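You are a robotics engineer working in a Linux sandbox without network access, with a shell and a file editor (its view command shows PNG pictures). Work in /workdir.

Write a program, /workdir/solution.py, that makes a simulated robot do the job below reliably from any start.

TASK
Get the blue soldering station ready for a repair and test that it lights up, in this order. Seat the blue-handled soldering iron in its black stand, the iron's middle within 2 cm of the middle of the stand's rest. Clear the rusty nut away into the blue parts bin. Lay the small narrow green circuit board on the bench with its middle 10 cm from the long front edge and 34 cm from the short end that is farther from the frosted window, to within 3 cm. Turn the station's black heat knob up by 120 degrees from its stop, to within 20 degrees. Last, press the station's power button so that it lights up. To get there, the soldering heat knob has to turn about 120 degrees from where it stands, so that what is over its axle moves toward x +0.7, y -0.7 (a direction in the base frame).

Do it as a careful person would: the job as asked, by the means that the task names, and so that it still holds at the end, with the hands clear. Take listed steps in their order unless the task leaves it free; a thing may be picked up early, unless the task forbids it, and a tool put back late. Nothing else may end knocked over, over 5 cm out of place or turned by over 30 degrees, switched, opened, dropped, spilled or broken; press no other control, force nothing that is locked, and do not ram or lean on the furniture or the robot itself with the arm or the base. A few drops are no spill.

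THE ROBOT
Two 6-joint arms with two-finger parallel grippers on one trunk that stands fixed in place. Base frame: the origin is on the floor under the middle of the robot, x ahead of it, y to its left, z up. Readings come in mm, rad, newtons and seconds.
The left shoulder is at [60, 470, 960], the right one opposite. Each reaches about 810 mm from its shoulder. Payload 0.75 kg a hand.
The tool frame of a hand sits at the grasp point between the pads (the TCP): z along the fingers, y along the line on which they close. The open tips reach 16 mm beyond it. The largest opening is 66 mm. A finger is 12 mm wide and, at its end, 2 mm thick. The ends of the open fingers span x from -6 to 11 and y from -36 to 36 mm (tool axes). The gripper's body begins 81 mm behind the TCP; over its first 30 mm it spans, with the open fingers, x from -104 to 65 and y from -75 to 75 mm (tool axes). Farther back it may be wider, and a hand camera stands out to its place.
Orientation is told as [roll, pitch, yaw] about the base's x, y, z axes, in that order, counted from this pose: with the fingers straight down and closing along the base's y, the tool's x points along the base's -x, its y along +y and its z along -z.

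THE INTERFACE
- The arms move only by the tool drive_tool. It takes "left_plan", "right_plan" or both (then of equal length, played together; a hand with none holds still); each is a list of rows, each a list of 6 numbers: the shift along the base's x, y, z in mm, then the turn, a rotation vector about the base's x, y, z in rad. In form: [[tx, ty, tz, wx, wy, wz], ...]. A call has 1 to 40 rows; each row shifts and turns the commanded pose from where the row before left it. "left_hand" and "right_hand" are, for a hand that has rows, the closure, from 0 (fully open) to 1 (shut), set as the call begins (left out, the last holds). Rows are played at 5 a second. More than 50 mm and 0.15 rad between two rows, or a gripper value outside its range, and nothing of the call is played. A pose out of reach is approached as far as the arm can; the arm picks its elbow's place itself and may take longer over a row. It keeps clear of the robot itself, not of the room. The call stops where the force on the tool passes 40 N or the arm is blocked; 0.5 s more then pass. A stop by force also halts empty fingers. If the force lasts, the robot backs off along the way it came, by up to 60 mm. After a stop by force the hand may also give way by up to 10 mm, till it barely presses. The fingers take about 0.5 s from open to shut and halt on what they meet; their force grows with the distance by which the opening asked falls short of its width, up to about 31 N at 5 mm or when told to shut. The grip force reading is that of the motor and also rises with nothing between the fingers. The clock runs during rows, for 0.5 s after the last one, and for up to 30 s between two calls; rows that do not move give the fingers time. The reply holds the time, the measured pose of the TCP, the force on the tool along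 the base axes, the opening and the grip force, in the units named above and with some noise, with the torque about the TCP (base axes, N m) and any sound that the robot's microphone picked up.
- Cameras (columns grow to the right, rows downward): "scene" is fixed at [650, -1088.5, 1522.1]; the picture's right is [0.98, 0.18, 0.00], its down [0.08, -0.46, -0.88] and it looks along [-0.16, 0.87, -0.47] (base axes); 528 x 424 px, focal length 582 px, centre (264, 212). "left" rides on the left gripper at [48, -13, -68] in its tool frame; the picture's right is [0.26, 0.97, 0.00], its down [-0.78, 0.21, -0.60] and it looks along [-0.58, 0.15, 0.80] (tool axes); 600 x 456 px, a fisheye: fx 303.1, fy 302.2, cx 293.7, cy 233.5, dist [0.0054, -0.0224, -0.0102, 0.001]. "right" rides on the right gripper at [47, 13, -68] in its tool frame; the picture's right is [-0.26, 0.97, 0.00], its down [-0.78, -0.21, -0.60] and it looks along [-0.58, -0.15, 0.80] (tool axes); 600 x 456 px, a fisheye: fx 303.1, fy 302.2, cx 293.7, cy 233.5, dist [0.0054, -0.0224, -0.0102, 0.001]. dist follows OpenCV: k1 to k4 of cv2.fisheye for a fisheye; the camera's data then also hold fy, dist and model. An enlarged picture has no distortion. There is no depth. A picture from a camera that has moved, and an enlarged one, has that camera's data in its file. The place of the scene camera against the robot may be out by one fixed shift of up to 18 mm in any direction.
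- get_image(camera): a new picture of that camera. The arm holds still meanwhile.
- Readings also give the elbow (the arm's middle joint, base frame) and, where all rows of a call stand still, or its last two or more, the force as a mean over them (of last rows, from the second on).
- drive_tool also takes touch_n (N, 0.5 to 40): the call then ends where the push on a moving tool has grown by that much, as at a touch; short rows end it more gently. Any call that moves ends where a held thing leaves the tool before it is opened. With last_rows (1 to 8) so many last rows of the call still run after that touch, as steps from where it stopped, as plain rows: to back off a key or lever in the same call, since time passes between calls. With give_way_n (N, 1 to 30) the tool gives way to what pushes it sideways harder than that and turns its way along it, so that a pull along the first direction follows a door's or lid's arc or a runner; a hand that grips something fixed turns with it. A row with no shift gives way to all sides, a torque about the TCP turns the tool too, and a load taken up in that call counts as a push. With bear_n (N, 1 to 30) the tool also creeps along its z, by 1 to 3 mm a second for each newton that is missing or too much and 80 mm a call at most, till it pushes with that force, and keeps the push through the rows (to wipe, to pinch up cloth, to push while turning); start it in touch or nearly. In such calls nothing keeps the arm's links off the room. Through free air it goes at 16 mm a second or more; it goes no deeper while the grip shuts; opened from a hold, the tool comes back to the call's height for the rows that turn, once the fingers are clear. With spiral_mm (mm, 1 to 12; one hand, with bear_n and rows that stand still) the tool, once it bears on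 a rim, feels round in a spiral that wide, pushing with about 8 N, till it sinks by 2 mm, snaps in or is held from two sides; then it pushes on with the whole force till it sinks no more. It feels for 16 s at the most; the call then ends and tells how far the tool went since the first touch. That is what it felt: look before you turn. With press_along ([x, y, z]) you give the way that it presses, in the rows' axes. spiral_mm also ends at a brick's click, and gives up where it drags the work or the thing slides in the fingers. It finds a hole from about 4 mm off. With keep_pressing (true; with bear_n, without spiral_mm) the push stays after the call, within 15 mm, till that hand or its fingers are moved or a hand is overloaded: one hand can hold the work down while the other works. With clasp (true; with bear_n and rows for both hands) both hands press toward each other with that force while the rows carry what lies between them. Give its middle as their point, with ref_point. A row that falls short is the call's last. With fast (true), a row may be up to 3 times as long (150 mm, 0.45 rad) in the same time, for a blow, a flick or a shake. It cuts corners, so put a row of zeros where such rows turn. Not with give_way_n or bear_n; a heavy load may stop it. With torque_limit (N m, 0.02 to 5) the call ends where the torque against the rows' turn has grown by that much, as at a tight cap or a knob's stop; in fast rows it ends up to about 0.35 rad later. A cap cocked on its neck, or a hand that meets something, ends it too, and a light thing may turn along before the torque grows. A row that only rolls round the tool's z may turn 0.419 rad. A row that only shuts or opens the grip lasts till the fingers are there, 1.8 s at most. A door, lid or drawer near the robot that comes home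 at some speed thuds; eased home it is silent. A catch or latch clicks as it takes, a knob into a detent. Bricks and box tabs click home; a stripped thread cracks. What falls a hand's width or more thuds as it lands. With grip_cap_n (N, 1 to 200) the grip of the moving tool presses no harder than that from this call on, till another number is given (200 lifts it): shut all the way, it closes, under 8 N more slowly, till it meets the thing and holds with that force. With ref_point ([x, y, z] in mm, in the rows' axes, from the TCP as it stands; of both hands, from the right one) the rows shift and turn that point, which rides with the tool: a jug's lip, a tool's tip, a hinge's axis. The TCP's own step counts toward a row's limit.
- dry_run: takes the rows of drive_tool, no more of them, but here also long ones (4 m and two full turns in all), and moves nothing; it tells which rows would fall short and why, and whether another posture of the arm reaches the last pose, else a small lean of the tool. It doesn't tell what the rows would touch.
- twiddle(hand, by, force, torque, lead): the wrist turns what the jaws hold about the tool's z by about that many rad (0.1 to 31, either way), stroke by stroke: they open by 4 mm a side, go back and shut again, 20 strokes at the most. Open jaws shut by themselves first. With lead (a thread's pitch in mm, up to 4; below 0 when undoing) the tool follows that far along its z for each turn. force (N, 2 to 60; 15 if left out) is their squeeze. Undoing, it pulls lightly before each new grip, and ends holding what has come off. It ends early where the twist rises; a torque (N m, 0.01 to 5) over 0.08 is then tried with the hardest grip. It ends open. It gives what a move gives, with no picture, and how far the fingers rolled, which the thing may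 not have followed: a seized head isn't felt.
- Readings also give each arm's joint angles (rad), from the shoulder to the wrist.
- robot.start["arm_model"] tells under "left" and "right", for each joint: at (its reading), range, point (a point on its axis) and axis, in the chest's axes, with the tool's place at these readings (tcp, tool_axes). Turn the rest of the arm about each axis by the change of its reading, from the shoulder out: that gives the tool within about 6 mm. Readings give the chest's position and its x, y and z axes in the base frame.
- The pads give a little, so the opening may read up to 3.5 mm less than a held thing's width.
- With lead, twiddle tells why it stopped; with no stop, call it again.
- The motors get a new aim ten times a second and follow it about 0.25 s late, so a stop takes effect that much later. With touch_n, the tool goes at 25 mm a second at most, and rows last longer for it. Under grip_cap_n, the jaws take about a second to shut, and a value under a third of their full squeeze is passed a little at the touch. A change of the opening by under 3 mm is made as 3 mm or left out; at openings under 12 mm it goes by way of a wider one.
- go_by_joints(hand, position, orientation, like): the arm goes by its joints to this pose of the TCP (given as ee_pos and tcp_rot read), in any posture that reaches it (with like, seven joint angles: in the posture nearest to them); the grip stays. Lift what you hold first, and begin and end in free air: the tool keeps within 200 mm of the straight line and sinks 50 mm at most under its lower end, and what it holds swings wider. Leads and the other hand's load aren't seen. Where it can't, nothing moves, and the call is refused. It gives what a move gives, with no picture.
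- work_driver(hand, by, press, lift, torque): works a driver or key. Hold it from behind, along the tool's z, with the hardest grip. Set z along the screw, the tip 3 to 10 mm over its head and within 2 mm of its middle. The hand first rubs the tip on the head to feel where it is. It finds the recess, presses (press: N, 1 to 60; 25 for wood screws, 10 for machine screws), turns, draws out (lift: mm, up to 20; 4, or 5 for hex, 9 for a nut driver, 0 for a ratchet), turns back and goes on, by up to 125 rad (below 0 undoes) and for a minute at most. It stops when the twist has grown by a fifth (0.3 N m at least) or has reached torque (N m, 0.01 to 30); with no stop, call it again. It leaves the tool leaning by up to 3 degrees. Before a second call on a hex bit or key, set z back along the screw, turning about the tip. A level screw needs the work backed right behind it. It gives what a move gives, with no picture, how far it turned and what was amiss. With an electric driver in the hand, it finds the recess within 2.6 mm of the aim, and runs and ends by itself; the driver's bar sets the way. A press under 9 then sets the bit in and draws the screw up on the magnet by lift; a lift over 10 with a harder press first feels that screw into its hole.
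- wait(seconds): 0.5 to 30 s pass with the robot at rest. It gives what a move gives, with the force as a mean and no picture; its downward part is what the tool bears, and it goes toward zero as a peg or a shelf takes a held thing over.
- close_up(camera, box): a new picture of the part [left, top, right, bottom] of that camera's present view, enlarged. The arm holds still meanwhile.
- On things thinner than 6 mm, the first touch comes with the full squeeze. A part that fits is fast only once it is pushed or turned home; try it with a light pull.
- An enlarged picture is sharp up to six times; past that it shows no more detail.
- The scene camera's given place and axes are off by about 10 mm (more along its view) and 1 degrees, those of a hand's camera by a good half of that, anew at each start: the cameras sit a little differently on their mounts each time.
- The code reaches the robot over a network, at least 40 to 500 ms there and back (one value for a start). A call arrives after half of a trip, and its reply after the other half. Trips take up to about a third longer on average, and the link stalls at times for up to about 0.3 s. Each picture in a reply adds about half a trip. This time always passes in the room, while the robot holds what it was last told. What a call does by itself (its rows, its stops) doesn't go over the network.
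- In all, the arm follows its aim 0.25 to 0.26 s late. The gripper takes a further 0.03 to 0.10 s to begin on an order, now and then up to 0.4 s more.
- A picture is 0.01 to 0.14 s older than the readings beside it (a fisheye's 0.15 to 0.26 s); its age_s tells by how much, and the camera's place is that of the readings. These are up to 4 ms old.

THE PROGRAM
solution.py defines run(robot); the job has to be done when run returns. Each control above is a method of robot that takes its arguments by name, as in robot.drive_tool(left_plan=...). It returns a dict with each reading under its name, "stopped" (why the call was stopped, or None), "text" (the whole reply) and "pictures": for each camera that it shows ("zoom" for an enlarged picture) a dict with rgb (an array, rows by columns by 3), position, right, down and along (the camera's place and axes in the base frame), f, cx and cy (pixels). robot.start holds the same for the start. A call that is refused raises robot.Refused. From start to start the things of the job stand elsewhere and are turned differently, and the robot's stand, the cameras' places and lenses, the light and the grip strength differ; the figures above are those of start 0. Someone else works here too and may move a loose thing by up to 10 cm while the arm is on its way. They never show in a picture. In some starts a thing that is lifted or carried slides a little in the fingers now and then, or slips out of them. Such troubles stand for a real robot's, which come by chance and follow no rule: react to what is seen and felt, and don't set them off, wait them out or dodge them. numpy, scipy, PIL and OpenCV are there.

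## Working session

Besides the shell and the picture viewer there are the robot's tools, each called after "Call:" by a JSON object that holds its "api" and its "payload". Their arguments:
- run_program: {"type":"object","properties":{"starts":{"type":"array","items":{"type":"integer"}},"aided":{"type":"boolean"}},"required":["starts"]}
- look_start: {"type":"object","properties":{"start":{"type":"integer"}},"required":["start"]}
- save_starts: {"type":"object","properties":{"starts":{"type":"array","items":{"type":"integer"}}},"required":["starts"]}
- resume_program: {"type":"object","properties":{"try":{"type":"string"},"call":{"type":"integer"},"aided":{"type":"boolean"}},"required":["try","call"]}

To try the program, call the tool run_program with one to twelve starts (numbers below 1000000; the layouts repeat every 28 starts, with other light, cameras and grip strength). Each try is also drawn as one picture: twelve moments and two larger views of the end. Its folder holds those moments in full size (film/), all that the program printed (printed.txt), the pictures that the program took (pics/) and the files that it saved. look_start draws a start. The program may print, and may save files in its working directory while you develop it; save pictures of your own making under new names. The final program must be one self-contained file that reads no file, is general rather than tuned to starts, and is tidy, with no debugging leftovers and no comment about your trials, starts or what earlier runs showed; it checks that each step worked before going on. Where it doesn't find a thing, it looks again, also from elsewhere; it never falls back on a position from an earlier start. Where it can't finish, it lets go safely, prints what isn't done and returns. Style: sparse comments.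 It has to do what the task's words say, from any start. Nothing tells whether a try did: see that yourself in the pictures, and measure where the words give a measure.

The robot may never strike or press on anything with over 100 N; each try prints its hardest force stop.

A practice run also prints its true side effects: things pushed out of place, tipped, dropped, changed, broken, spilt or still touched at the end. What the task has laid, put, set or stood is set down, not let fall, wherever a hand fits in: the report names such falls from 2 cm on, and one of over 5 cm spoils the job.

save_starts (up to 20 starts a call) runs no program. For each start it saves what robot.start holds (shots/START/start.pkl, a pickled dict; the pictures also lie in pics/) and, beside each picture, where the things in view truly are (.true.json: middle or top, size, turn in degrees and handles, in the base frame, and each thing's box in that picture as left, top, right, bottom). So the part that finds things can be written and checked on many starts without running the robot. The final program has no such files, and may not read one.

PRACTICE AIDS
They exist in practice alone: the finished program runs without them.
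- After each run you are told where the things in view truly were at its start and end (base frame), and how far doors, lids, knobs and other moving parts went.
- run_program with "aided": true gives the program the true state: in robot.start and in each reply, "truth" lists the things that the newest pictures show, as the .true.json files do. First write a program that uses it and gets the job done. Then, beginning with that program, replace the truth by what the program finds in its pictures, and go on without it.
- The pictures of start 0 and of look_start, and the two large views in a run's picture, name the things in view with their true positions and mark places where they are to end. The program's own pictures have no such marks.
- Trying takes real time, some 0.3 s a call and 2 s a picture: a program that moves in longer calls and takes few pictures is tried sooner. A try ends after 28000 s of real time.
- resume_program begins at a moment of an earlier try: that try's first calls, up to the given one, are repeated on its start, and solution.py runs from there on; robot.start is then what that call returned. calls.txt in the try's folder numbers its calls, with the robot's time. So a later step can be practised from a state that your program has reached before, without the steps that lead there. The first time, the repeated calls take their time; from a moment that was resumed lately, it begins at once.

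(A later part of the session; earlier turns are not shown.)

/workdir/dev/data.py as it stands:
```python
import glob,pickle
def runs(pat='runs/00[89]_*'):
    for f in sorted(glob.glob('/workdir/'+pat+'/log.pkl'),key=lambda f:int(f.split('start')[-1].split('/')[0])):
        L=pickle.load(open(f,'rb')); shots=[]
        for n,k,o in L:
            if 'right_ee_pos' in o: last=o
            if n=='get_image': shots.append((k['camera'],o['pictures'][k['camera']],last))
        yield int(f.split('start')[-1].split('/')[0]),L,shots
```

```bash
cd /workdir; cat src/d_arm.py src/e_cell.py
```

```text
# ---------------------------------------------------------------- arms

LOWER, UPPER_LIMIT = np.array([-2.5, -1.5, 0.33, -2.6, 0.25, -2.9]), np.array([2.5, 1.19, 2.7, 2.6, 2.16, 2.9])
OPEN = 66.0


def eased(n):
    t = np.arange(1, n + 1) / n
    return 0.4 * t + 0.6 * t * t * (3 - 2 * t)


def span(first, second):
    """Distance and angle between two poses."""
    return np.linalg.norm(first[0] - second[0]), np.linalg.norm(rotvec(first[1] @ second[1].T))


class Arm:
    """Moves to true poses: it allows for the joints' offsets, found by the camera, and for their friction."""

    def __init__(self, robot, side):
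        self.robot, self.side = robot, side
        self.camera = Camera(robot.start["pictures"][side], read_pose(side, robot.start))
        self.note(robot.start)
        self.aim, self.bias, self.adrift = self.read, np.zeros((2, 6)), True
        self.offset, self.doubt, self.checked_at = np.zeros(6), offset_doubt(side, self.read, 0.06, 8), self.read
        self.load = None

    def note(self, reply):
        self.read = ik(self.side, *read_pose(self.side, reply))
        self.gap, self.squeeze = reply[self.side + "_finger_gap"], reply[self.side + "_finger_force"]

    @property
    def q(self):
        return self.read + self.offset

    @property
    def pose(self):
        return fk(self.side, self.q)

    def solve(self, p, R):
        q = ik(self.side, np.asarray(p, float), R)
        return q if q is not None and (q - self.offset > LOWER).all() and (q - self.offset < UPPER_LIMIT).all() else None

    def slack(self, q):
        """By how much each joint stays above its command when it last moved up, and when it last moved down."""
        lever = sum(np.hypot(*(p - SHOULDER[self.side])[:2]) for p in chain(self.side, q)[:3]) / 300
        return np.array([[-2.7, 2.3 * lever - 3, -1, -3, -3, -3], [2.7, 8.8 * lever + 10.7, 12, 3, 6, 3]]) / 1000 + self.bias

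    def drive(self, aims, closure=None, **options):
        """Command these joint angles in turn. Returns why the arm stopped short, or None."""
        poses = [fk(self.side, self.aim)]
        for start, end in zip([self.aim, *aims], aims):
            shift, angle = span(fk(self.side, start), fk(self.side, end))
            poses += [fk(self.side, q) for q in np.linspace(start, end, 2 + int(max(shift / 45, angle / 0.13)))[1:]]
        poses += [poses[-1]] * 2
        rows = [[*map(float, b[0] - a[0]), *map(float, rotvec(b[1] @ a[1].T))] for a, b in zip(poses, poses[1:])]
        if closure is not None:
            options[self.side + "_hand"] = float(closure)
        for k in range(0, len(rows), 40):
            reply = self.robot.drive_tool(**{self.side + "_plan": rows[k:k + 40]}, **options)
            self.note(reply)
            if reply["stopped"] or "out of reach" in reply["text"]:
                self.aim, self.bias, self.adrift = self.read, np.zeros((2, 6)), True
                return reply["stopped"] or "out of reach"
        self.aim = aims[-1] if len(aims) else self.aim
        return None

    def follow(self, path, within=np.inf, tries=4, **options):
        """Go through these true joint angles, and correct till the TCP is within that many mm of the last."""
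        path, stops = np.array(path), 0
        while tries:
            q, lag, aims = self.read, self.read - self.aim, []
            for target in path - self.offset:
                limits = self.slack(target)
                lag, q = np.clip(lag - 8 * (target - q), *limits), target
                aims.append(target - lag)
            adrift, stopped = self.adrift, self.drive(aims, **options)
            if stopped:
                # Friction alone can read as too much force, so such a stop earns a few more tries.
                stops += 1
                if stops > 3 or "passed its limit" not in stopped:
                    return stopped
                path, within = path[np.linalg.norm(path - self.q, axis=1).argmin():], min(within, 4)
                continue
            pinned = np.isclose(lag, limits)
            share = np.where(pinned, 1, (1 if adrift else 0.5) * pinned.any(0))
            self.bias, self.adrift = np.clip(self.bias + share * (self.read - q), -0.05, 0.05), False
            if span(self.pose, fk(self.side, path[-1]))[0] < within:
                break
            path, tries = path[-1:], tries - 1
        return None

    def glide(self, start, end, step=25):
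        shift, angle = span(fk(self.side, start), fk(self.side, end))
        n = 1 + int(1.3 * max(shift / step, angle / 0.1, np.abs(end - start).max() / 0.13))
        return list(start + eased(n)[:, None] * (end - start))

    def line(self, start, end, step=8):
        """Joint angles along the straight way between two poses, or None if some are out of reach."""
        shift, angle = span(start, end)
        swing = rotvec(end[1] @ start[1].T)
        path = [self.solve(start[0] + t * (end[0] - start[0]), Rotation.from_rotvec(t * swing).as_matrix() @ start[1])
                for t in eased(1 + int(max(shift / step, angle / 0.06)))]
        return None if any(q is None for q in path) else path

    def jump(self, p, R):
        angles = Rotation.from_matrix(R @ DOWN).as_euler("xyz")
        self.robot.go_by_joints(hand=self.side, position=[*map(float, p)], orientation=[*map(float, angles)])
        self.note(self.robot.wait(seconds=0.5))
        self.aim, self.bias, self.adrift = ik(self.side, np.asarray(p, float), R), np.zeros((2, 6)), False

    def set_gap(self, gap, **options):
        self.drive([self.aim] * 3, closure=np.clip(1 - gap / OPEN, 0, 1), **options)

    def snap(self):
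        return self.robot.get_image(camera=self.side)["pictures"][self.side]["rgb"], self.read, self.gap

    def view(self, shot):
        return View(self.side, self.camera, *shot, self.offset)


def padded(low, high, radius):
    """Balls that fill a box: centres and radii."""
    axes = []
    for a, b in zip(low, high):
        inset = min(radius, (b - a) / 2)
        axes.append(np.linspace(a + inset, b - inset, 1 + int(np.ceil((b - a - 2 * inset) / (1.3 * radius + 2)))))
    return np.array([(*centre, radius) for centre in itertools.product(*axes)])


@functools.lru_cache(maxsize=None)
def hand_balls(side, gap):
    y = 13 if side == "right" else -13
    balls = [padded((-23, -75, -96), (31, 75, -70), 11), [(54, y, -78, 13), (38, y, -85, 12)],
             padded((-112, -24, -135), (-64, 24, -93), 14), padded((-64, -24, -135), (22, 24, -98), 17),
             [(0, 0, z, 32) for z in (-150, -175, -200)]]
    for z in (15, 12, 8, 3, -3, -10, -18, -27, -37, -48, -60):
        x0, x1, y0, y1 = (np.interp(-z, -FINGER[:, 0], column) for column in FINGER.T[1:])
        slab = padded((x0, y0 + gap / 2, z), (x1, y1 + gap / 2, z), min((y1 - y0) / 2, 7))
        balls += [slab, slab * [1, -1, 1, 1]]
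    return np.concatenate(balls)


# ---------------------------------------------------------------- the workplace

NAMES = {IRON: "iron", STAND: "stand", NUT: "nut", BOARD: "circuit board", BIN: "bin", STATION: "station"}
# The height at which a thing is sought in the plan view, and the least quality of a fit that counts.
SOUGHT = {IRON: (11, 0.4), STAND: (8, 0.6), NUT: (6, 0.35), BOARD: (7, 0.5), BIN: (50, 0.55), STATION: (95, 0.5)}


class Way:
    """A pose of the hand, the opening for it, and the offset from which it is approached in a straight line."""

    def __init__(self, cost, p, R, gap, back, swing=(0, 0, 0)):
        self.cost, self.p, self.R, self.gap, self.back, self.swing = cost, p, R, gap, back, np.array(swing, float)

    def at(self, share):
        return self.p + share * self.back, Rotation.from_rotvec(share * self.swing).as_matrix() @ self.R


def strain(q):
    return 15 * max(0, 0.7 - q[2]) + 20 * max(0, q[4] - 2.05) + 10 * max(0, 0.5 - q[4])


class Workplace:
    """What is known of the bench, and how the arms get about on it."""

    def __init__(self, robot):
        self.robot = robot
        self.left, self.right = Arm(robot, "left"), Arm(robot, "right")
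        self.things, self.views, self.lead = {}, [], None
        self.corner = self.axes = self.grain = None

    def spot(self, along, deep, high=0.0):
        return self.corner + self.axes @ [along, deep, high]

    def heading(self, degrees):
        """A direction counted from the bench's front edge."""
        return np.arctan2(self.axes[1, 0], self.axes[0, 0]) + np.radians(degrees)

    def vantage(self, arm, point, heading, distance=0.0):
        """The most upright hand that is at the point, or that far short of it."""
        point = np.asarray(point, float)
        for retreat, tilt in itertools.product((0, 30, 60, 100, 150), np.radians(np.arange(0, 46, 3))):
            outward = unit((point - SHOULDER[arm.side]) * [1, 1, 0])
            R = turn(np.cross(outward, UP), tilt) @ hand_rot(heading)
            q = arm.solve(point - distance * R[:, 2] - retreat * outward, R)
            if q is not None and q[2] > 0.5 and q[4] < 2.1:
                return q
        raise Trouble("a place to look from is out of reach")

    def survey(self):
        arm = self.right
        arm.jump(np.array([350, -200, 1170.0]), hand_rot(np.pi / 4))
        shots = [arm.snap()]
        for swing in (0, -0.3, 0.3):
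            if swing:
                arm.follow(arm.glide(arm.q, shots[0][1] + [0, 0, 0, 0, 0, 2 * swing]))
                shots.append(arm.snap())
            arm.camera.learn_tint([shot[0] for shot in shots])
            station = search(STATION, [arm.view(shot) for shot in shots], lambda X: True, SOUGHT[STATION][0])
            if station and station.quality > SOUGHT[STATION][1]:
                break
        else:
            raise Trouble("the station is not in sight")
        facing = np.arctan2(station.R[1, 0], station.R[0, 0])
        for out, aside, high, swing in ((260, -60, 195, 0), (160, 30, 180, 0), (270, 150, 190, 0), (200, 235, 180, 0.25)):
            point = station.world([-out, aside, high - STATION.height])
            arm.follow(arm.glide(arm.q, self.vantage(arm, point, facing + swing)))
            shots.append(arm.snap())
        self.calibrate(arm, shots)
        self.views = [arm.view(shot) for shot in shots]
        n = len(shots)
        shared = np.kron(np.ones((n, n)), offset_doubt(arm.side, arm.read, 0.05, 3))
        doubt, agreed = align(self.views, shared + np.eye(6 * n) * 0.004**2, (25, 8, 4))
        if agreed < 0.4:
            raise Trouble("the pictures of the bench do not agree")
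        arm.offset, arm.doubt, arm.checked_at = self.views[-1].offset, np.eye(6) * 0.003**2, arm.read
        self.grain = merge_grain(self.views)
        self.things[STATION] = fit(station, self.views)
        bench = find_bench(self.views, self.things[STATION])
        if bench is None:
            raise Trouble("the bench's edges are not in sight")
        self.corner, self.axes = bench
        for shape in (BIN, STAND, IRON, NUT, BOARD):
            self.find(shape, self.views)
        self.trace()

    def calibrate(self, arm, shots):
        images = [shot[0] for shot in shots]
        arm.camera.learn_tint(images)
        if not arm.camera.calibrate(images, np.mean([shot[2] for shot in shots])):
            raise Trouble(f"the {arm.side} camera does not see its fingers clearly")

    def locate(self, arm, view):
        moved = np.linalg.norm(view.q - arm.checked_at)
        doubt = arm.doubt + offset_doubt(arm.side, view.q, 0.003 + 0.012 * moved, 0.7 + 2.5 * moved)
        known = np.trace(arm.doubt) < 0.04**2
        for reaches in [(10, 4)] * int(known) + [(45, 12, 4)]:
            view.place(arm.offset)
            new_doubt, agreed = align([view], doubt, reaches, self.grain)
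            if agreed > 0.4:
                arm.offset, arm.doubt, arm.checked_at = view.offset, new_doubt, view.q
                return True
        view.place(arm.offset)
        return False

    def look(self, arm):
        view = arm.view(arm.snap())
        self.locate(arm, view)
        self.views.append(view)
        return view

    def find(self, shape, views):
        """Update a thing that stands on the bench from these views; whether it was seen."""
        height, least = SOUGHT[shape]
        station = self.things[STATION]

        def allowed(X):
            at = (X - self.corner) @ self.axes
            inside = (at[..., 0] > -10) & (at[..., 0] < 600) & (at[..., 1] > -10) & (at[..., 1] < 560)
            behind = (X - station.p) @ station.R
            return inside & ((behind[..., 0] < 5) | (np.abs(behind[..., 1]) > 90))

        old = self.things.get(shape)
        thing = fit(old, views) if old else None
        if not thing or thing.quality < least + 0.15 or thing.seen < 0.25 or np.linalg.norm(thing.p - old.p) > 8:
            other = search(shape, views, allowed, height)
            thing = max((t for t in (thing, other) if t and t.seen > 0.5), key=lambda t: t.score, default=None)
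        if thing and thing.quality > least:
            self.things[shape] = thing
            return True
        return False

    def hunt(self, arm, shape):
        """Look for a thing from more and more places."""
        views, facing = [], self.heading(90 if arm is self.right else 0)
        places = [self.things[shape].p] if shape in self.things else []
        places += [self.spot(*place) for place in ((100, 60), (100, 190), (300, 50), (280, 190), (450, 120))[:5 if arm is self.right else 2]]
        for place, swing in zip(places, itertools.cycle((0.3, -0.3))):
            self.travel(arm, self.vantage(arm, [*place[:2], TOP + 180], facing + swing))
            views.append(self.look(arm))
            if self.find(shape, views[-2:]):
                return
        raise Trouble(f"the {NAMES[shape]} is not in sight")

    def trace(self):
        points = trace_lead(self.views[-7:], self.corner, self.axes, list(self.things.values()))
        self.lead = cKDTree(points) if len(points) else None

    def balls(self, arm, path, gap):
        balls = hand_balls(arm.side, round(gap))
        if arm.load is not None:
            held = np.concatenate([padded(low, high, min(high - low) / 2) for low, high in arm.load.shape.solids])
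            balls = np.concatenate([balls, np.c_[arm.load.world(held[:, :3]), held[:, 3]]])
        links = [chain(arm.side, q) for q in path]
        X = np.array([np.concatenate([p + balls[:, :3] @ R.T, np.linspace(wrist, elbow, 7)]) for elbow, wrist, p, R in links])
        return X, np.r_[balls[:, 3], [35] * 7], len(hand_balls(arm.side, round(gap)))

    def clearance(self, arm, path, gap, skip=(), rests_on=(), floor=None):
        """For each pose, the least distance to solid things, and that to the lead."""
        X, radius, own = self.balls(arm, path, gap)
        height = X[..., 2] - radius - TOP
        bulky = radius > 7.5
        bulky[own:-7] = False
        solid = height[:, bulky].min(1)
        far_end = np.maximum(490 - (X - self.corner) @ self.axes[:, 0] - radius, height - 50)
        solid = np.minimum(solid, far_end[:, bulky].min(1))
        for shape, thing in self.things.items():
            if shape not in skip and (arm.load is None or shape is not arm.load.shape):
                distance = distance_to(thing, X, int(shape is floor)) - radius
                solid = np.minimum(solid, (distance[:, :own] if shape in rests_on else distance).min(1))
        lead = np.full(len(X), 30.0)
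        if self.lead is not None:
            lead = np.minimum(lead, (self.lead.query(X[:, :own], distance_upper_bound=65)[0] - radius[:own]).min(1))
        return solid, lead

    def crowding(self, arm, path, gap, **contacts):
        solid, lead = (distance.min() for distance in self.clearance(arm, path, gap, **contacts))
        return max(0, 14 - solid) ** 2 / 10 + 40 * (solid < 0) + min(15, max(0, 9 - lead))

    def best_way(self, arm, ways, **contacts):
        """The cheapest of the ways, counting in the arm's strain and what the hand would come near."""
        ranked, best = [], None
        for way in ways:
            q = arm.solve(way.p, way.R)
            if q is not None:
                way.cost += strain(q)
                ranked.append((way, q))
        for way, q in sorted(ranked, key=lambda pair: pair[0].cost):
            if best and way.cost >= best.cost:
                break
            path = [arm.solve(*way.at(share)) for share in np.linspace(0, 1, 2 + int(np.linalg.norm(way.back) / 13))]
            if any(q is None for q in path) or best and way.cost + self.crowding(arm, [q], way.gap, **contacts) >= best.cost:
                continue
            way.cost += self.crowding(arm, path, way.gap, **contacts)
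            best = way if not best or way.cost < best.cost else best
        return best

    def travel(self, arm, goal, within=np.inf):
        """Go to these joint angles, swinging up from the shoulder no higher than the way requires."""

        def raised(q, level):
            for _ in range(3):
                X, radius, _ = self.balls(arm, [q], arm.gap)
                lack = TOP + level - (X[0, :, 2] - radius).min()
                q = q - [0, max(lack, 0) / np.hypot(*(X[0, 0] - SHOULDER[arm.side])[:2]), 0, 0, 0, 0]
            return q

        for _ in range(3):
            start, routes = arm.q, []
            for level in (12, 35, 60, 85, 110, 140, 170, 200):
                middle = [raised(q, level) for q in [start] + arm.glide(start, goal)]
                path = arm.glide(start, middle[0], 15) + middle + arm.glide(middle[-1], goal, 15)
                solid, lead = self.clearance(arm, path, arm.gap)
                lack = max(0, min(16, solid[0] - 1, solid[-1] - 1) - solid.min()) * 3
                lack += max(0, min(12, lead[0] - 1, lead[-1] - 1) - lead.min())
                routes.append((lack + level / 100, path))
                if lack == 0:
                    break
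            stopped = arm.follow(min(routes, key=lambda route: route[0])[1], within)
            if not stopped or self.lost(arm):
                return
        raise Trouble(f"the {arm.side} arm is held up: {stopped}")

    def lost(self, arm):
        return arm.load is not None and arm.gap < 6

    def straight(self, arm, *poses, step=8, **options):
        path, start = [], arm.pose
        for pose in poses:
            path += arm.line(start, pose, step) or arm.glide(path[-1] if path else arm.q, ik(arm.side, *pose), step)
            start = pose
        return arm.follow(path, **options)
```

```bash
cd /workdir; cat src/f_job.py; cat dev/wrap.py; cat dev/build.sh; cat dev/replay.py
```

```text
# ---------------------------------------------------------------- the job

# Seated, the handle lies in the rear V and the shaft in the front one: the iron's middle from the rest's, and its dip.
SEAT, DIP = np.array([6.0, 0, 4.5]), np.radians(8)
BOARD_PLACE = (340, 100)
KNOB, BUTTON = np.array([-15.0, -26, 0]), np.array([-2.0, 34, 0])
# The pointer's angle from straight up, clockwise, when the knob is at its stop.
STOP, HEAT = np.radians(-120), np.radians(120)


def lean(R):
    return (np.degrees(np.arccos(min(1, -R[2, 2]))) / 15) ** 2


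def degrees(first, last, step):
    return np.radians(np.arange(first, last + step / 2, step))


def grip_ways(point, R, gaps, reach, floor):
    """Ways to straddle a point: with the tips past it by a depth in reach, and by floor or more over the bench."""
    for extra, gap in gaps:
        drop = max(-(R[2] @ [x, y, 0]) for x in (-5, 5) for y in (-gap / 2 - 1, gap / 2 + 1))
        depth = min(reach[1], (point[2] - TOP - floor - drop) / -R[2, 2])
        if depth >= reach[0]:
            yield Way(extra + lean(R) + (reach[1] - depth) / 2, point - R @ [4.5, 0, 16 - depth], R, gap, -45 * R[:, 2])


class Job(Workplace):
    def pick(self, arm, shape, plan, widths):
        """Take a thing, looking at it afresh from just above. Afterwards arm.load is its pose in the hand."""
        if shape not in self.things:
            self.hunt(arm, shape)
        for _ in range(7):
            planned = self.things[shape]
            way = plan(planned)
            if way is None:
                raise Trouble(f"the {NAMES[shape]} cannot be reached")
            if abs(arm.gap - way.gap) > 3:
                arm.set_gap(way.gap)
            self.travel(arm, arm.solve(*way.at(1)), within=5)
            if not self.find(shape, [self.look(arm)]):
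                self.hunt(arm, shape)
                continue
            thing = self.things[shape]
            shift, angle = span((thing.p, thing.R), (planned.p, planned.R))
            if shift > 10 or angle * shape.radius > 12:
                continue
            way.p = thing.world((way.p - planned.p) @ planned.R)
            self.straight(arm, way.at(0.4), within=2.5)
            self.straight(arm, way.at(0), step=5, within=2.5, tries=2)
            p, R = arm.pose
            arm.set_gap(0)
            if widths[0] < arm.gap < widths[1]:
                across = (thing.p - p) @ R[:, 1]
                arm.load = Thing(shape, (thing.p - p) @ R - [0, across, 0], R.T @ thing.R)
                return
            arm.set_gap(way.gap)
            self.straight(arm, way.at(1))
            if not self.find(shape, [self.look(arm)]):
                self.hunt(arm, shape)
        raise Trouble(f"the {NAMES[shape]} could not be gripped")

    def let_go(self, arm, gap):
        p, R = arm.pose
        self.things[arm.load.shape] = Thing(arm.load.shape, p + R @ arm.load.p, R @ arm.load.R)
        arm.load = None
        arm.set_gap(gap)

    def recover(self, arm):
        shape = arm.load.shape
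        self.let_go(arm, OPEN)
        self.things[shape] = Thing(shape, [*self.things[shape].p[:2], TOP + shape.height], np.eye(3))
        self.hunt(arm, shape)

    def carry(self, arm, target, plan):
        """Bring the load over its place, till a fresh look finds the target where it was thought to be."""
        for _ in range(5):
            way, planned = plan(arm.load), self.things.get(target)
            if way is None:
                raise Trouble(f"the place for the {NAMES[arm.load.shape]} cannot be reached")
            self.travel(arm, arm.solve(*way.at(1)), within=5)
            if self.lost(arm):
                return None
            view = self.look(arm)
            if target is None:
                return way
            if not self.find(target, [view]):
                self.hunt(arm, target)
            elif span((planned.p, planned.R), (self.things[target].p, self.things[target].R)) < (10, 0):
                return plan(arm.load) if target is STAND else way
        raise Trouble(f"the {NAMES[target]} does not keep its place")

    def seat_way(self, load):
        """How to lower an iron that lies so in the hand onto the stand's rest."""
        arm, stand, ways = self.right, self.things[STAND], []
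        for flip, roll in itertools.product((0, np.pi), degrees(-60, 60, 10)):
            lying = stand.R @ rz(flip)
            R = lying @ ry(DIP) @ rx(roll) @ load.R.T
            cost = 6 * (1 - lying[:, 0] @ unit(self.axes @ [1, -0.3, 0])) + lean(R)
            if -R[2, 2] > 0.7:
                ways.append(Way(cost, stand.p + lying @ SEAT - R @ load.p, R, 36, 45 * UP))
        held, arm.load = arm.load, load
        way = self.best_way(arm, ways, rests_on=(STAND,))
        arm.load = held
        return way

    def iron_way(self, iron):
        ways = []
        for flip, pitch, along in itertools.product((0, np.pi), degrees(-36, 36, 12), (-10, -1, -19)):
            rel = ry(pitch) @ rz(flip) @ DOWN
            seat = self.seat_way(Thing(IRON, [4.5, 0, 8] - along * rel[0], rel.T))
            for roll in degrees(-40, 40, 5) if seat else ():
                for way in grip_ways(iron.world([along, 0, 0]), iron.R @ rx(roll) @ rel, ((0, 50), (1, 42), (2.5, 35)), (2, 8), 0.5):
                    way.cost += seat.cost + abs(along + 10) / 10
                    ways.append(way)
        return self.best_way(self.right, ways, skip=(IRON,))

    def iron_offset(self, views):
        """Where the iron's middle is from the middle of the rest, in the stand's axes; None if it is not on the stand."""
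        old = self.things[IRON]
        moves = [[*axis, 0, 0, 0] for axis in old.R.T] + [[0, 0, 0, *axis / 50] for axis in old.R.T[1:]]
        iron = fit(old, views, moves)
        if iron.quality < 0.5 or iron.seen < 0.5:
            return None
        self.things[IRON] = iron
        return (iron.p - self.things[STAND].p) @ self.things[STAND].R

    def look_round(self, arm, point, swings):
        self.views = []
        for swing in swings:
            facing = self.heading((90 if arm is self.right else 0) + swing)
            aside = rz(facing) @ [0, -2.5 * swing, 0]
            self.travel(arm, self.vantage(arm, [*(point + aside)[:2], TOP + 175], facing))
            self.look(arm)
        return self.views

    def seat_iron(self):
        arm = self.right
        if STAND not in self.things:
            self.hunt(arm, STAND)
        for _ in range(5):
            self.pick(arm, IRON, self.iron_way, (13, 24))
            self.lead = None
            way = self.carry(arm, STAND, self.seat_way)
            if way:
                self.straight(arm, way.at(0.45), within=2.5)
                self.straight(arm, way.at(-0.02), step=4, within=3, tries=2)
            if self.lost(arm):
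                self.recover(arm)
                continue
            self.let_go(arm, way.gap)
            p, R = arm.pose
            self.straight(arm, (p - 45 * R[:, 2], R))
            arm.set_gap(OPEN)
            views = self.look_round(arm, self.things[STAND].p, (-25, 25))
            self.find(STAND, views)
            offset = self.iron_offset(views)
            if offset is None:
                self.hunt(arm, IRON)
            self.trace()
            if offset is not None and np.linalg.norm(offset) < 16:
                return
        raise Trouble("the iron does not stay in its stand")

    def nut_way(self, nut):
        ways = []
        for flat, skew, pitch, roll in itertools.product(degrees(0, 300, 60), degrees(-15, 15, 15), degrees(-40, 40, 8), degrees(-16, 16, 8)):
            R = nut.R @ rz(flat + skew) @ rx(roll) @ ry(pitch) @ DOWN
            for way in grip_ways(nut.p, R, ((0, 46), (1, 39), (2.5, 33)), (0, 5), 0.5):
                way.cost += abs(skew) * 6 + abs(roll) * 8
                ways.append(way)
        return self.best_way(self.left, ways, skip=(NUT,))

    def bin_way(self, load):
        arm, bin_, ways = self.left, self.things[BIN], []
        across = bin_.R[:, 1] * np.sign(bin_.R[:, 1] @ (bin_.p - SHOULDER[arm.side]))
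        along, heading = np.cross(UP, across), np.arctan2(across[1], across[0])
        lowest = np.concatenate([load.world(load.shape.corners), box((0, 9.5), (-17, 17), (16, 16))])
        for tilt, roll in itertools.product(degrees(0, 42, 6), degrees(-10, 10, 10)):
            R = rz(heading) @ rx(roll) @ hand_rot(0, tilt)
            high = TOP + 4 - (lowest @ R[2]).min()
            for out, aside, (swing, drift) in itertools.product(np.arange(5, 51, 9), (-20, 0, 20), ((0, 0), (0.12, 0), (0.24, 0), (0.24, 15))):
                p = bin_.p + out * across + aside * along - R @ load.p
                ways.append(Way(lean(R) / 2 + abs(aside) / 40 + swing, np.array([*p[:2], high]), R, 32, 150 * UP + drift * across, -swing * along))
        return self.best_way(arm, ways, floor=BIN)

    def wake_left(self):
        arm = self.left
        self.travel(self.right, self.right.solve(np.array([380, -450, 1130.0]), hand_rot(0)))
        arm.jump(np.array([350, 250, 1170.0]), hand_rot(-np.pi / 4))
        shots = [arm.snap()]
        for place, swing in (((-20, 230, 205), 0), ((0, 110, 180), 15)):
            arm.follow(arm.glide(arm.q, self.vantage(arm, self.spot(*place), self.heading(swing))))
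            shots.append(arm.snap())
        self.calibrate(arm, shots)
        for shot in shots[:0:-1]:
            view = arm.view(shot)
            if not self.locate(arm, view):
                raise Trouble("the left camera does not know the bench")
            self.views.append(view)

    def bin_nut(self):
        arm = self.left
        self.wake_left()
        if not self.find(BIN, self.views):
            self.hunt(arm, BIN)
        for shape in (BOARD, NUT):
            self.find(shape, self.views)
        self.trace()
        for _ in range(5):
            self.pick(arm, NUT, self.nut_way, (14, 25))
            way = self.carry(arm, BIN, self.bin_way)
            if way:
                for share in (0.75, 0.45, 0.15):
                    self.straight(arm, way.at(share), step=10, within=3)
                self.straight(arm, way.at(0), step=5, within=3, tries=2)
            if self.lost(arm):
                self.recover(arm)
                continue
            self.let_go(arm, way.gap)
            self.look(arm)
            for share in (0.15, 0.45, 1):
                self.straight(arm, way.at(share), step=10, within=4)
                self.look(arm)
            del self.things[NUT]
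            self.travel(arm, arm.solve(np.array([320, 400, 1160.0]), hand_rot(0)))
            return
        raise Trouble("the nut does not get into the bin")

    def board_way(self, board):
        ways = []
        for flip, along, pitch, roll in itertools.product((0, np.pi), (0, -12, 12, -24, 24), degrees(-42, 42, 7), degrees(-12, 12, 6)):
            R = board.R @ rz(flip) @ rx(roll) @ ry(pitch) @ DOWN
            for way in grip_ways(board.world([along, 0, 2.5]), R, ((0, 44), (1, 37), (2.5, 31)), (1, 5), 0):
                way.cost += abs(along) / 10 + abs(roll) * 20
                ways.append(way)
        return self.best_way(self.right, ways, skip=(BOARD,))

    def lay_way(self, load):
        arm, ways = self.right, []
        level = load.R.T
        for yaw, du, dv in itertools.product(degrees(0, 345, 15), (0, -12, 12), (0, -12, 12)):
            R = rz(yaw) @ level
            p = self.spot(BOARD_PLACE[0] + du, BOARD_PLACE[1] + dv, BOARD.height)
            cost = np.hypot(du, dv) / 5 + np.linalg.norm(rotvec(R @ arm.pose[1].T))
            if self.lead is not None:
                cost += max(0, 25 - self.lead.query(p + np.outer(np.linspace(-40, 40, 9), rz(yaw)[:, 0]))[0].min())
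            ways.append(Way(cost, p - R @ load.p, R, 34, 30 * UP))
        return self.best_way(arm, ways)

    def lay_board(self):
        arm, goal = self.right, self.spot(*BOARD_PLACE)
        for _ in range(5):
            self.pick(arm, BOARD, self.board_way, (13, 23))
            way = self.carry(arm, None, self.lay_way)
            if way:
                self.straight(arm, way.at(0.5), within=2.5)
                self.straight(arm, way.at(-0.03), step=4, within=3, tries=2)
            if self.lost(arm):
                self.recover(arm)
                continue
            self.let_go(arm, way.gap)
            p, R = arm.pose
            self.straight(arm, (p - 45 * R[:, 2], R))
            arm.set_gap(OPEN)
            if not self.find(BOARD, self.look_round(arm, goal, (0,))):
                self.hunt(arm, BOARD)
            if np.linalg.norm((self.things[BOARD].p - goal)[:2]) < 21:
                return
        raise Trouble("the circuit board does not get to its place")

    def panel_pose(self, point, rise, side, roll=0.0):
        """The hand with the middle of its tips at a point of the station, coming from above by rise."""
        station = self.things[STATION]
        R = station.R @ rx(roll) @ rz(side) @ hand_rot(0, np.pi / 2 - rise)
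        return station.world(point) - R @ [4.5, 0, 16], R

    def knob_pose(self, rise, roll):
        return self.panel_pose([-2.5 - 5 * np.sin(rise), KNOB[1], 0] + rx(roll) @ [0, 0, -1.5], rise, 0, roll)

    def stroke_way(self, wanted):
        """The rise and the first and last roll of the longest free stroke, up to the wanted turn."""
        arm, best, rolls = self.right, None, degrees(-60, 60, 2.5)
        for rise in degrees(21, 60, 3):
            poses = [self.knob_pose(rise, roll) for roll in rolls]
            path = [arm.solve(*pose) for pose in poses]
            cost = np.full(len(rolls), np.inf)
            for k, q in enumerate(path):
                if q is not None and arm.solve(poses[k][0] - 45 * poses[k][1][:, 2], poses[k][1]) is not None:
                    cost[k] = strain(q) + self.crowding(arm, [q], 34, skip=(STATION,))
            for a, b in itertools.combinations(range(len(rolls)), 2):
                swept = min(rolls[b] - rolls[a], abs(wanted))
                total = cost[a:b + 1].max() + 3 * abs(wanted) / swept
                if total < (best[0] if best else 60):
                    best = total, rise, *(rolls[a], rolls[a] + swept)[::int(np.sign(wanted))]
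        if best is None:
            raise Trouble("the knob cannot be reached")
        way = Way(best[0], *self.knob_pose(*best[1:3]), 34, None)
        way.back, way.stroke = -45 * way.R[:, 2], best[1:]
        return way

    def face_panel(self, arm, way):
        self.travel(arm, arm.solve(*way.at(1)), within=5)
        view = self.look(arm)
        station = fit(self.things[STATION], [view], first_step=4.0)
        if station.quality > 0.5:
            self.things[STATION] = station
        return view

    def pointer(self, view):
        """The angle of the knob's white line from straight up, clockwise."""
        station = self.things[STATION]
        angles, radii = degrees(-180, 178, 2), np.arange(3, 9, 0.75)
        rays = np.stack([0 * angles, -np.sin(angles), np.cos(angles)], -1)

        def ring(centre, radii):
            px = view.pixel(station.world(centre + radii[:, None, None] * rays)).astype(np.float32)
            return cv2.remap(view.light, px, None, cv2.INTER_LINEAR)

        centres = [KNOB + [0, y, z] for y in np.arange(-6, 6.1, 0.5) for z in np.arange(-6, 6.1, 0.5)]
        centre = max(centres, key=lambda c: ring(c, np.array([12.5]))[0, np.abs(angles) > 1.4].mean() - ring(c, np.array([8.5, 9.5])).mean())
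        line = ring(centre, radii).mean(0)
        line = np.convolve(np.tile(line - np.median(line), 3), np.ones(7) / 7, "same")[len(angles):-len(angles)]
        return angles[line.argmax()] if line.max() > 0.4 else None

    def turn_knob(self):
        arm, wanted = self.right, HEAT
        arm.set_gap(34)
        for _ in range(12):
            way = self.stroke_way(wanted)
            angle = self.pointer(self.face_panel(arm, way))
            if angle is None:
                continue
            wanted = STOP + HEAT - angle
            if abs(wanted) < np.radians(8):
                return
            way = self.stroke_way(wanted)
            rise, first, last = way.stroke
            self.straight(arm, way.at(0.5), within=2.5)
            self.straight(arm, way.at(0), step=5, within=2.5, tries=2)
            arm.set_gap(0)
            if 14 < arm.gap < 25:
                rolls = np.linspace(first, last, 2 + int(abs(last - first) / 0.05))[1:]
                arm.follow([ik(arm.side, *self.knob_pose(rise, roll)) for roll in rolls])
                wanted -= 0.8 * (last - first)
            arm.set_gap(34)
            p, R = arm.pose
            self.straight(arm, (p - 45 * R[:, 2], R))
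        raise Trouble("the heat knob does not get to its mark")

    def press_way(self):
        ways = []
        for rise, side in itertools.product(degrees(21, 48, 3), degrees(-20, 20, 10)):
            p, R = self.panel_pose(BUTTON + [-5 * np.sin(rise), 0, -3], rise, side)
            ways.append(Way(4 * rise + 4 * abs(side), p, R, 0, -45 * R[:, 2]))
        return self.best_way(self.right, ways, skip=(STATION,))

    def lit(self, view):
        return False

    def switch_on(self):
        arm = self.right
        for push in (6,):
            way = self.press_way()
            if way is None:
                break
            if self.lit(self.face_panel(arm, way)):
                return
            way = self.press_way()
            arm.set_gap(0)
            inward = self.things[STATION].R[:, 0]
            self.straight(arm, (way.p - 12 * inward, way.R), within=2)
            self.straight(arm, (way.p + push * inward, way.R), step=3)
            self.straight(arm, (way.p - 15 * inward, way.R))
            arm.set_gap(40)
            self.face_panel(arm, way)
        self.look_round(arm, self.spot(280, 150), (0,))


def run(robot):
    job = Job(robot)
    job.survey()
    job.seat_iron()
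    job.bin_nut()
    job.lay_board()
    job.turn_knob()
    job.switch_on()


# ===== practice wrapper (not part of the final program)
import pickle as _pk, time as _time, traceback as _tb
np.set_printoptions(precision=1, suppress=True, linewidth=200)
class _Proxy:
    def __init__(s, robot): s.r=robot; s.start=robot.start; s.Refused=robot.Refused; s.log=[('start',{},s.strip(robot.start))]
    def strip(s,o):
        o=dict(o); o['pictures']={k:{a:b for a,b in p.items() if a!='rgb'} for k,p in o.get('pictures',{}).items()}; return o
    def __getattr__(s,name):
        def call(**k):
            try: o=getattr(s.r,name)(**k)
            except s.Refused as e:
                s.log.append((name,k,{'refused':str(e)})); print('REFUSED',name,e); raise
            s.log.append((name,k,s.strip(o)))
            if o.get('stopped'): print(len(s.log)-1,'STOP',o['stopped'][:200],[o.get(h+'_force') for h in ('left','right')])
            return o
        return call
_P=[None]
def _n(): return len(_P[0].log)-1
def _hook(cls,name,after,before=lambda *a,**k:None):
    f=getattr(cls,name)
    def g(*a,**k):
        b=before(*a,**k); r=f(*a,**k); after(r,b,*a,**k); return r
    setattr(cls,name,g)
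_hook(Workplace,'locate',lambda r,b,s,arm,view:print(_n(),'locate',arm.side,r,'jump',arm.pose[0]-b[0],np.degrees(rotvec(arm.pose[1]@b[1].T))),lambda s,arm,view:arm.pose)
def _f(r,b,s,shape,views):
    t=s.things.get(shape)
    print(_n(),'find',NAMES[shape],r,*(((t.p-s.corner)@s.axes,'yaw %.0f q %.2f seen %.2f'%(np.degrees(np.arctan2(t.R[1,0],t.R[0,0]))+45,t.quality,t.seen),'moved',None if b is None else (t.p-b.p)@s.axes) if t else ()))
_hook(Workplace,'find',_f,lambda s,shape,views:s.things.get(shape))
def _fo(r,b,s,path,*a,**k):
    print(_n(),'  move',s.side,len(path),'calls',_n()-b,'at',s.pose[0].round(),'err',s.pose[0]-fk(s.side,path[-1])[0],'F',np.round(_P[0].log[-1][2].get(s.side+'_force',0)),'gap %.1f'%s.gap,r or '')
_hook(Arm,'follow',_fo,lambda *a,**k:_n())
_hook(Arm,'set_gap',lambda r,b,s,gap,**k:print(_n(),'  gap',gap,'->',s.gap,s.squeeze))
def _st(r,b,s,arm,*poses,**k): pass
def _way(name):
    def a(w,b,s,*x,**k):
        if w and not _depth: print(_n(),name,'cost %.1f gap %d'%(w.cost,w.gap),'z',w.R[:,2]@s.axes*10,'x',w.R[:,0]@s.axes*10)
    f=getattr(Job,name)
    def g(s,*x,**k):
        _depth.append(1)
        try: w=f(s,*x,**k)
        finally: _depth.pop()
        a(w,None,s); return w
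    setattr(Job,name,g)
_depth=[]
for _name in [n for n in vars(Job) if n.endswith('_way')]: _way(_name)
_hook(Job,'iron_offset',lambda r,b,s,*a:print(_n(),'iron_offset',r,s.things.get(IRON) and ('q %.2f'%s.things[IRON].quality,'dir',s.things[IRON].R[:,0]@s.things[STAND].R*10)))
_hook(Job,'pointer',lambda r,b,s,*a:print(_n(),'pointer',r and np.degrees(r)))
_hook(Job,'lit',lambda r,b,s,*a:print(_n(),'lit',r))
_run=run
def run(robot):
    p=_P[0]=_Proxy(robot); t=_time.time()
    try: _run(p)
    except Exception: print(_tb.format_exc())
    print('calls',len(p.log),'real',round(_time.time()-t),'cpu',round(_time.process_time()))
    _pk.dump(p.log,open('log.pkl','wb'))
#!/bin/bash
# build.sh [final]: the practice build sends its chatter to trace.txt
cd /workdir
if [ "$1" = final ]; then cat src/*.py > solution.py; else
{ cat src/*.py; sed 's/\bprint(/_say(/g' dev/wrap.py; cat <<'PY'
def _say(*a):
    with open('trace.txt','a') as f: print(*a,file=f)
PY
} > solution.py; fi
python3 -c "exec(open('solution.py').read())"
"""Offline replay of a run with the sources given (default: the run's own solution.py). Keeps a snapshot per picture."""
import sys,glob,pickle,re,os,copy,time; sys.path.insert(0,'/workdir/dev')
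import numpy as np, cv2, mont
class End(Exception): pass
def load(run):
    d=glob.glob(f'/workdir/runs/{run}')[0]; L=pickle.load(open(d+'/log.pkl','rb'))
    files=sorted(f for f in glob.glob(d+'/pics/*.png') if not os.path.basename(f).startswith('000'))
    for k,p in L[0][2]['pictures'].items(): p['rgb']=cv2.imread(f'{d}/pics/000_{k}.png')[...,::-1].copy()
    it=iter(files)
    for n,k,o in L[1:]:
        for c,p in o.get('pictures',{}).items(): p['rgb']=cv2.imread(next(it))[...,::-1].copy()
    return d,L
class Fake:
    class Refused(Exception): pass
    def __init__(s,L,stop=None): s.L=L; s.i=0; s.start=L[0][2]; s.stop=stop or len(L); s.before=lambda i:None
    def __getattr__(s,name):
        def call(**k):
            s.before(s.i); s.i+=1
            if s.i>=s.stop or s.L[s.i][0]!=name: raise End(s.i)
            if 'refused' in s.L[s.i][2]: raise s.Refused(s.L[s.i][2]['refused'])
            return s.L[s.i][2]
        return call
def replay(run,stop=None,src=None):
    d,L=load(run); code=open(d+'/solution.py').read().split('# ===== practice')[0] if src is None else ''.join(open(f).read() for f in sorted(glob.glob('/workdir/src/*.py')))
    N={}; exec(code,N); exec('def overlay'+open('/workdir/dev/prep.py').read().split('def overlay')[1],N)
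    R=Fake(L,stop); jobs=[]; snaps={}; init=N['Job'].__init__
    def i2(s,r): init(s,r); jobs.append(s)
    N['Job'].__init__=i2
    vinit=N['View'].__init__; views={}
    def v2(s,*a,**k):
        vinit(s,*a,**k)
        for i in range(R.i,0,-1):
            if any(p['rgb'] is s.image for p in L[i][2].get('pictures',{}).values()): views[i]=s; break
    N['View'].__init__=v2
    def before(i):
        j=jobs[0]; th=dict(j.things)
        for a in (j.left,j.right):
            if a.load is not None: p,Rr=a.pose; th[a.load.shape]=N['Thing'](a.load.shape,p+Rr@a.load.p,Rr@a.load.R)
        snaps[i]=(th,None if j.lead is None else np.array(j.lead.data),{a.side:(a.q.copy(),a.gap) for a in (j.left,j.right)})
    R.before=before
    try: N['run'](R)
    except End: pass
    except N['Trouble'] as e: print('Trouble',e)
    before(R.i)
    return N,jobs[0],views,snaps,L
if __name__=='__main__':
    # replay.py RUN [first last] : overlays
    a=[int(x) for x in sys.argv[2:]] or [12,999]
    N,job,views,snaps,L=replay(sys.argv[1],stop=None if a[-1]>900 else max(a)+2)
    keys=[k for k in sorted(views) if (a[0]<=k<=a[1] if len(a)==2 else k in a)][:12]; ims=[]
    for k in keys:
        th,lead,_=snaps[max(k,min(i for i in snaps if len(snaps[i][0])>1))]; im=N['overlay'](views[k],list(th.values()))
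        if lead is not None and os.environ.get('LEAD'):
            for p in views[k].pixel(lead[::3]): cv2.circle(im,tuple(map(int,p)),1,(0,255,255),-1)
        ims.append(im)
    mont.mont(ims,min(3,len(ims)) if len(ims)<10 else 4,'/workdir/dev/a.png',float(os.environ.get('SC',0.85 if len(ims)<7 else 0.7)),keys)
```

```bash
cd /workdir; cat runs/011_start4/trace.txt; ls runs/011_start0 runs/011_start0/pics; cat runs/011_start0/printed.txt; python3 dev/replay.py 011_start0 12 30; cat dev/prep.py; cat dev/mont.py dev/truth.py
```

```text
4   move right 10 calls 1 at [ 470. -304. 1095.] err [0.2 0.6 0.3] F [-2.  0.  4.] gap 65.9 
6   move right 8 calls 1 at [ 476. -171. 1080.] err [-0.1 -1.   0.1] F [-25. -20. -16.] gap 65.9 
8   move right 9 calls 1 at [ 313. -166. 1089.] err [-0.2 -0.5 -1.3] F [15. 16. 10.] gap 65.9 
10   move right 6 calls 1 at [ 300.  -55. 1081.] err [-0.8  0.4  0.8] F [-14. -24. -15.] gap 65.9 
11 find bin True [ 99.2 389.1  62. ] yaw 91 q 0.96 seen 0.97 moved None
11 find stand True [224.3  78.9  31. ] yaw 105 q 0.88 seen 1.00 moved None
11 find iron True [429.8 128.9  11. ] yaw 2 q 0.76 seen 1.00 moved None
11 find nut True [ 86.1 158.4   6. ] yaw 24 q 0.77 seen 1.00 moved None
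11 find circuit board True [83.3 79.9  3.5] yaw 91 q 0.88 seen 1.00 moved None
11 iron_way cost 5.0 gap 50 z [ 2.1  0.  -9.8] x [9.8 0.2 2.1]
12   gap 50 -> 50.0 0.1
13   move right 25 calls 1 at [ 611. -292.  963.] err [ 0.2 -1.3  0.9] F [-1.  1.  4.] gap 50.0 
14 locate right True jump [ 0.4 -0.7  0.3] [ 0.5 -0.1  0.1]
14 find iron True [429.7 129.9  11. ] yaw 3 q 0.68 seen 1.00 moved [-0.  1.  0.]
15   move right 4 calls 1 at [ 615. -293.  933.] err [-0.8  0.3 -2.2] F [-13.  -5.   0.] gap 50.0 
16   move right 4 calls 1 at [ 618. -296.  916.] err [-0.2  0.3 -1.8] F [14.  5. 13.] gap 49.7 
17   gap 0 -> 17.3 32.7
17 seat_way cost 3.0 gap 36 z [  0.1  -0.7 -10. ] x [ 2.4 -9.7  0.7]
18   move right 26 calls 1 at [ 442. -192.  984.] err [ 0.6  1.9 -2.2] F [18. 12.  0.] gap 16.9 
19 locate right True jump [1.1 0.6 0.9] [-0.5 -0.1 -0. ]
19 find stand False [224.3  78.9  31. ] yaw 105 q 0.88 seen 1.00 moved [0. 0. 0.]
20   move right 8 calls 1 at [ 441. -195. 1079.] err [-0.2 -0.4 -1.4] F [ -1.  -0. -10.] gap 16.9 
21 locate right True jump [-0.5  0.5  0. ] [-0.  -0.   0.1]
21 find stand True [224.1  79.9  31. ] yaw 105 q 0.83 seen 0.87 moved [-0.2  1.   0. ]
21 seat_way cost 3.0 gap 36 z [  0.1  -0.7 -10. ] x [ 2.3 -9.7  0.7]
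22   move right 8 calls 1 at [ 443. -193.  990.] err [ 0.4 -0.5  3.4] F [4. 2. 7.] gap 16.9 
23 locate right True jump [ 0.5 -0.3 -0.2] [ 0.  -0.1 -0.1]
23 find stand False [224.1  79.9  31. ] yaw 105 q 0.83 seen 0.87 moved [0. 0. 0.]
24   move right 8 calls 1 at [ 442. -194. 1078.] err [ 0.2 -0.6 -2.5] F [  0.   1. -11.] gap 16.9 
25 locate right True jump [-0.3  0.3  0.5] [-0.   0.1  0.1]
25 find stand True [223.8  80.8  31. ] yaw 104 q 0.83 seen 0.87 moved [-0.2  1.   0. ]
25 seat_way cost 3.1 gap 36 z [  0.1  -0.7 -10. ] x [ 2.2 -9.7  0.7]
26   move right 8 calls 1 at [ 443. -191.  990.] err [-0.   0.5  3.3] F [3. 1. 7.] gap 16.9 
27 locate right True jump [ 0.1 -0.4 -0.5] [ 0.  -0.1 -0.1]
27 find stand False [223.8  80.8  31. ] yaw 104 q 0.83 seen 0.87 moved [0. 0. 0.]
28   move right 8 calls 1 at [ 443. -192. 1080.] err [ 0.5 -0.1 -0.3] F [  0.   1. -11.] gap 16.9 
29 locate right True jump [-0.3  0.3  0.1] [-0.  -0.   0.1]
29 find stand True [224.   79.9  31. ] yaw 105 q 0.85 seen 0.89 moved [ 0.2 -1.   0. ]
29 seat_way cost 3.0 gap 36 z [  0.1  -0.7 -10. ] x [ 2.3 -9.7  0.7]
30   move right 8 calls 1 at [ 442. -193.  986.] err [ 0.2 -0.5 -0.9] F [3. 3. 6.] gap 16.9 
31 locate right True jump [ 0.  -0.5 -0.2] [ 0.1  0.1 -0.2]
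31 find stand False [224.   79.9  31. ] yaw 105 q 0.85 seen 0.89 moved [0. 0. 0.]
32   move right 8 calls 1 at [ 442. -193. 1080.] err [-0.2 -0.  -0. ] F [ 1.  2. -9.] gap 16.9 
33 locate right True jump [-0.2  0.1  0.3] [-0.1 -0.1  0.2]
33 find stand True [223.3  80.7  31. ] yaw 104 q 0.87 seen 0.89 moved [-0.7  0.9  0. ]
33 seat_way cost 3.1 gap 36 z [  0.1  -0.7 -10. ] x [ 2.2 -9.7  0.7]
34   move right 8 calls 1 at [ 442. -192.  987.] err [-0.5  0.   0.4] F [2. 1. 4.] gap 16.9 
35 locate right True jump [ 0.5 -0.1 -0.4] [ 0.1 -0.  -0.2]
35 find stand False [223.3  80.7  31. ] yaw 104 q 0.87 seen 0.89 moved [0. 0. 0.]
36   move right 8 calls 1 at [ 442. -192. 1081.] err [ 0.4 -0.3  0.7] F [ 6.  5. -4.] gap 16.9 
37 locate right True jump [-0.6  0.   0.3] [-0.   0.   0.1]
37 find stand True [223.9  80.3  31. ] yaw 104 q 0.84 seen 0.89 moved [ 0.6 -0.4  0. ]
Traceback (most recent call last):
  File "solution.py", line 1386, in run
    try: _run(p)
         ~~~~^^^
  File "solution.py", line 1328, in run
    job.seat_iron()
    ~~~~~~~~~~~~~^^
  File "solution.py", line 1089, in seat_iron
    way = self.carry(arm, STAND, self.seat_way)
  File "solution.py", line 1036, in carry
    raise Trouble(f"the {NAMES[target]} does not keep its place")
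<run_path>.Trouble: the stand does not keep its place

calls 38 real 137 cpu 15
runs/011_start0:
calls.txt
film
film.png
log.pkl
pics
printed.txt
solution.py
trace.txt

runs/011_start0/pics:
000_left.json
000_left.png
000_right.json
000_right.png
000_scene.json
000_scene.png
003_right.json
003_right.png
006_right.json
006_right.png
008_right.json
008_right.png
011_right.json
011_right.png
013_right.json
013_right.png
018_right.json
018_right.png
026_right.json
026_right.png
029_right.json
029_right.png
031_right.json
031_right.png
034_right.json
034_right.png
038_right.json
038_right.png
Trouble the place for the iron cannot be reached
# localised views of the survey runs, cached
for f in ('a_kin','b_view','c_things'): exec(open(f'/workdir/src/{f}.py').read())
import sys,time,pickle,os; sys.path.insert(0,'/workdir/dev')
from data import runs; from truth import *; import mont
np.set_printoptions(precision=1,suppress=True,linewidth=200)
SD=np.array([.012,.012,.015,.04,.04,.05])
def surveys(only=None):
    cache=pickle.load(open('/workdir/dev/off.pkl','rb')) if os.path.exists('/workdir/dev/off.pkl') else {}
    for i,L,S in runs():
        if only and i not in only: continue
        VV={}
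        for h in ('right','left'):
            sh=[(p,o) for hh,p,o in S if hh==h and o[h+'_finger_gap']>60]
            cam=Camera(L[0][2]['pictures'][h],read_pose(h,L[0][2]))
            assert cam.calibrate([p['rgb'] for p,o in sh],66); cam.learn_tint([p['rgb'] for p,o in sh])
            VV[h]=[View(h,cam,p['rgb'],ik(h,*read_pose(h,o)),o[h+'_finger_gap'],np.zeros(6)) for p,o in sh]
        W=VV['right']+VV['left'][1:3]
        if i in cache:
            for v,o in zip(W,cache[i]): v.place(o)
        else:
            n=5; cov=np.kron(np.ones((n,n)),offset_doubt('right',W[2].q,.05,3))+np.eye(6*n)*0.004**2
            P,sh=align(VV['right'],cov,(25,8,4)); G=merge_grain(VV['right'])
            s=[align([v],offset_doubt('left',v.q,.06,8),(45,12,4),G)[1] for v in VV['left'][1:3]]
            print(i,'share',sh,s,W[2].offset*1000,W[5].offset*1000,W[6].offset*1000)
            cache[i]=[v.offset for v in W]; pickle.dump(cache,open('/workdir/dev/off.pkl','wb'))
        yield i,W

def overlay(v,things,gain=1.0):
    im=np.clip(v.image[...,::-1]*gain,0,255).astype(np.uint8).copy()
    for t in things:
        if t is None: continue
        for layer,part in t.shape.parts:
            X=t.world(part); d=unit(X.mean(0)-v.p); a=unit(np.cross(d,[.1,.2,1])); b=np.cross(d,a); Y=X-v.p
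            if (Y@d).min()<5: continue
            idx=cv2.convexHull((np.c_[Y@a,Y@b]/(Y@d)[:,None]).astype(np.float32),returnPoints=False)[:,0]
            Q=np.concatenate([np.linspace(X[i],X[j],8) for i,j in zip(idx,np.roll(idx,-1))])
            cv2.polylines(im,[(np.clip(v.pixel(Q),-2000,2000)*16).astype(np.int32)],True,[(0,255,0),(0,0,255),(255,0,255)][layer-1],1,cv2.LINE_AA,4)
    return im

def planview(bench,F,X,label='',k=0.6,extra=None):
    c,B=bench; im=np.full((int(620*k),int(660*k),3),235,np.uint8)
    f=lambda P:(((np.atleast_2d(P)-c)@B)[:,:2]*[k,-k]+[100*k,500*k]).astype(np.int32)
    cv2.polylines(im,[f(c+np.array([[0,600,0],[0,0,0],[700,0,0]])@B.T)],False,(120,120,120))
    for t in F:
        if t is not None:
            for l,part in t.shape.parts: cv2.polylines(im,[cv2.convexHull(f(t.world(part)))],True,(0,0,0))
    if len(X):
        X=X[np.argsort(X[:,2])]; col=cv2.applyColorMap(np.clip((X[:,2]-TOP)*1.6,0,255).astype(np.uint8),cv2.COLORMAP_JET)[:,0]
        for p,cc in zip(f(X),col): cv2.circle(im,tuple(map(int,p)),1,tuple(map(int,cc)),-1)
    if extra is not None:
        for p in f(extra): cv2.circle(im,tuple(map(int,p)),1,(255,0,255),-1)
    cv2.putText(im,str(label),(5,20),0,0.6,(0,0,255),2); return im
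import cv2, numpy as np, sys
def mont(ims, cols, out, scale=1.0, labels=None):
    ims=[cv2.imread(i) if isinstance(i,str) else i for i in ims]
    h=max(i.shape[0] for i in ims); w=max(i.shape[1] for i in ims)
    rows=(len(ims)+cols-1)//cols
    M=np.zeros((rows*h,cols*w,3),np.uint8)
    for k,i in enumerate(ims):
        i=i.copy()
        if labels: cv2.putText(i,str(labels[k]),(5,20),0,0.6,(0,0,255),2)
        M[k//cols*h:k//cols*h+i.shape[0],k%cols*w:k%cols*w+i.shape[1]]=i
    if scale!=1: M=cv2.resize(M,None,fx=scale,fy=scale,interpolation=cv2.INTER_AREA if scale<1 else cv2.INTER_CUBIC)
    cv2.imwrite(out,M)
if __name__=='__main__':
    out=sys.argv[1]; cols=int(sys.argv[2]); sc=float(sys.argv[3]); fs=sys.argv[4:]
    mont(fs,cols,out,sc,[f.split('/')[-3][-10:]+'/'+f.split('/')[-1][:-4] if f.count('/')>1 else f for f in fs])
import json, numpy as np
U=np.array([1,-1,0])/2**.5; V=np.array([1,1,0])/2**.5
def things(i):
    T={}
    for j in (i%28+28,i%28):
        for c in ['scene','right','left']:
            try:
                for t in json.load(open(f'/workdir/shots/{j}/pics/000_{c}.true.json'))['things']: T[t['name']]=t
            except FileNotFoundError: pass
    return T
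def corner(T):
    C=np.array(T['soldering heat knob']['centre'])-306*U-272*V; C[2]=900; return C
```

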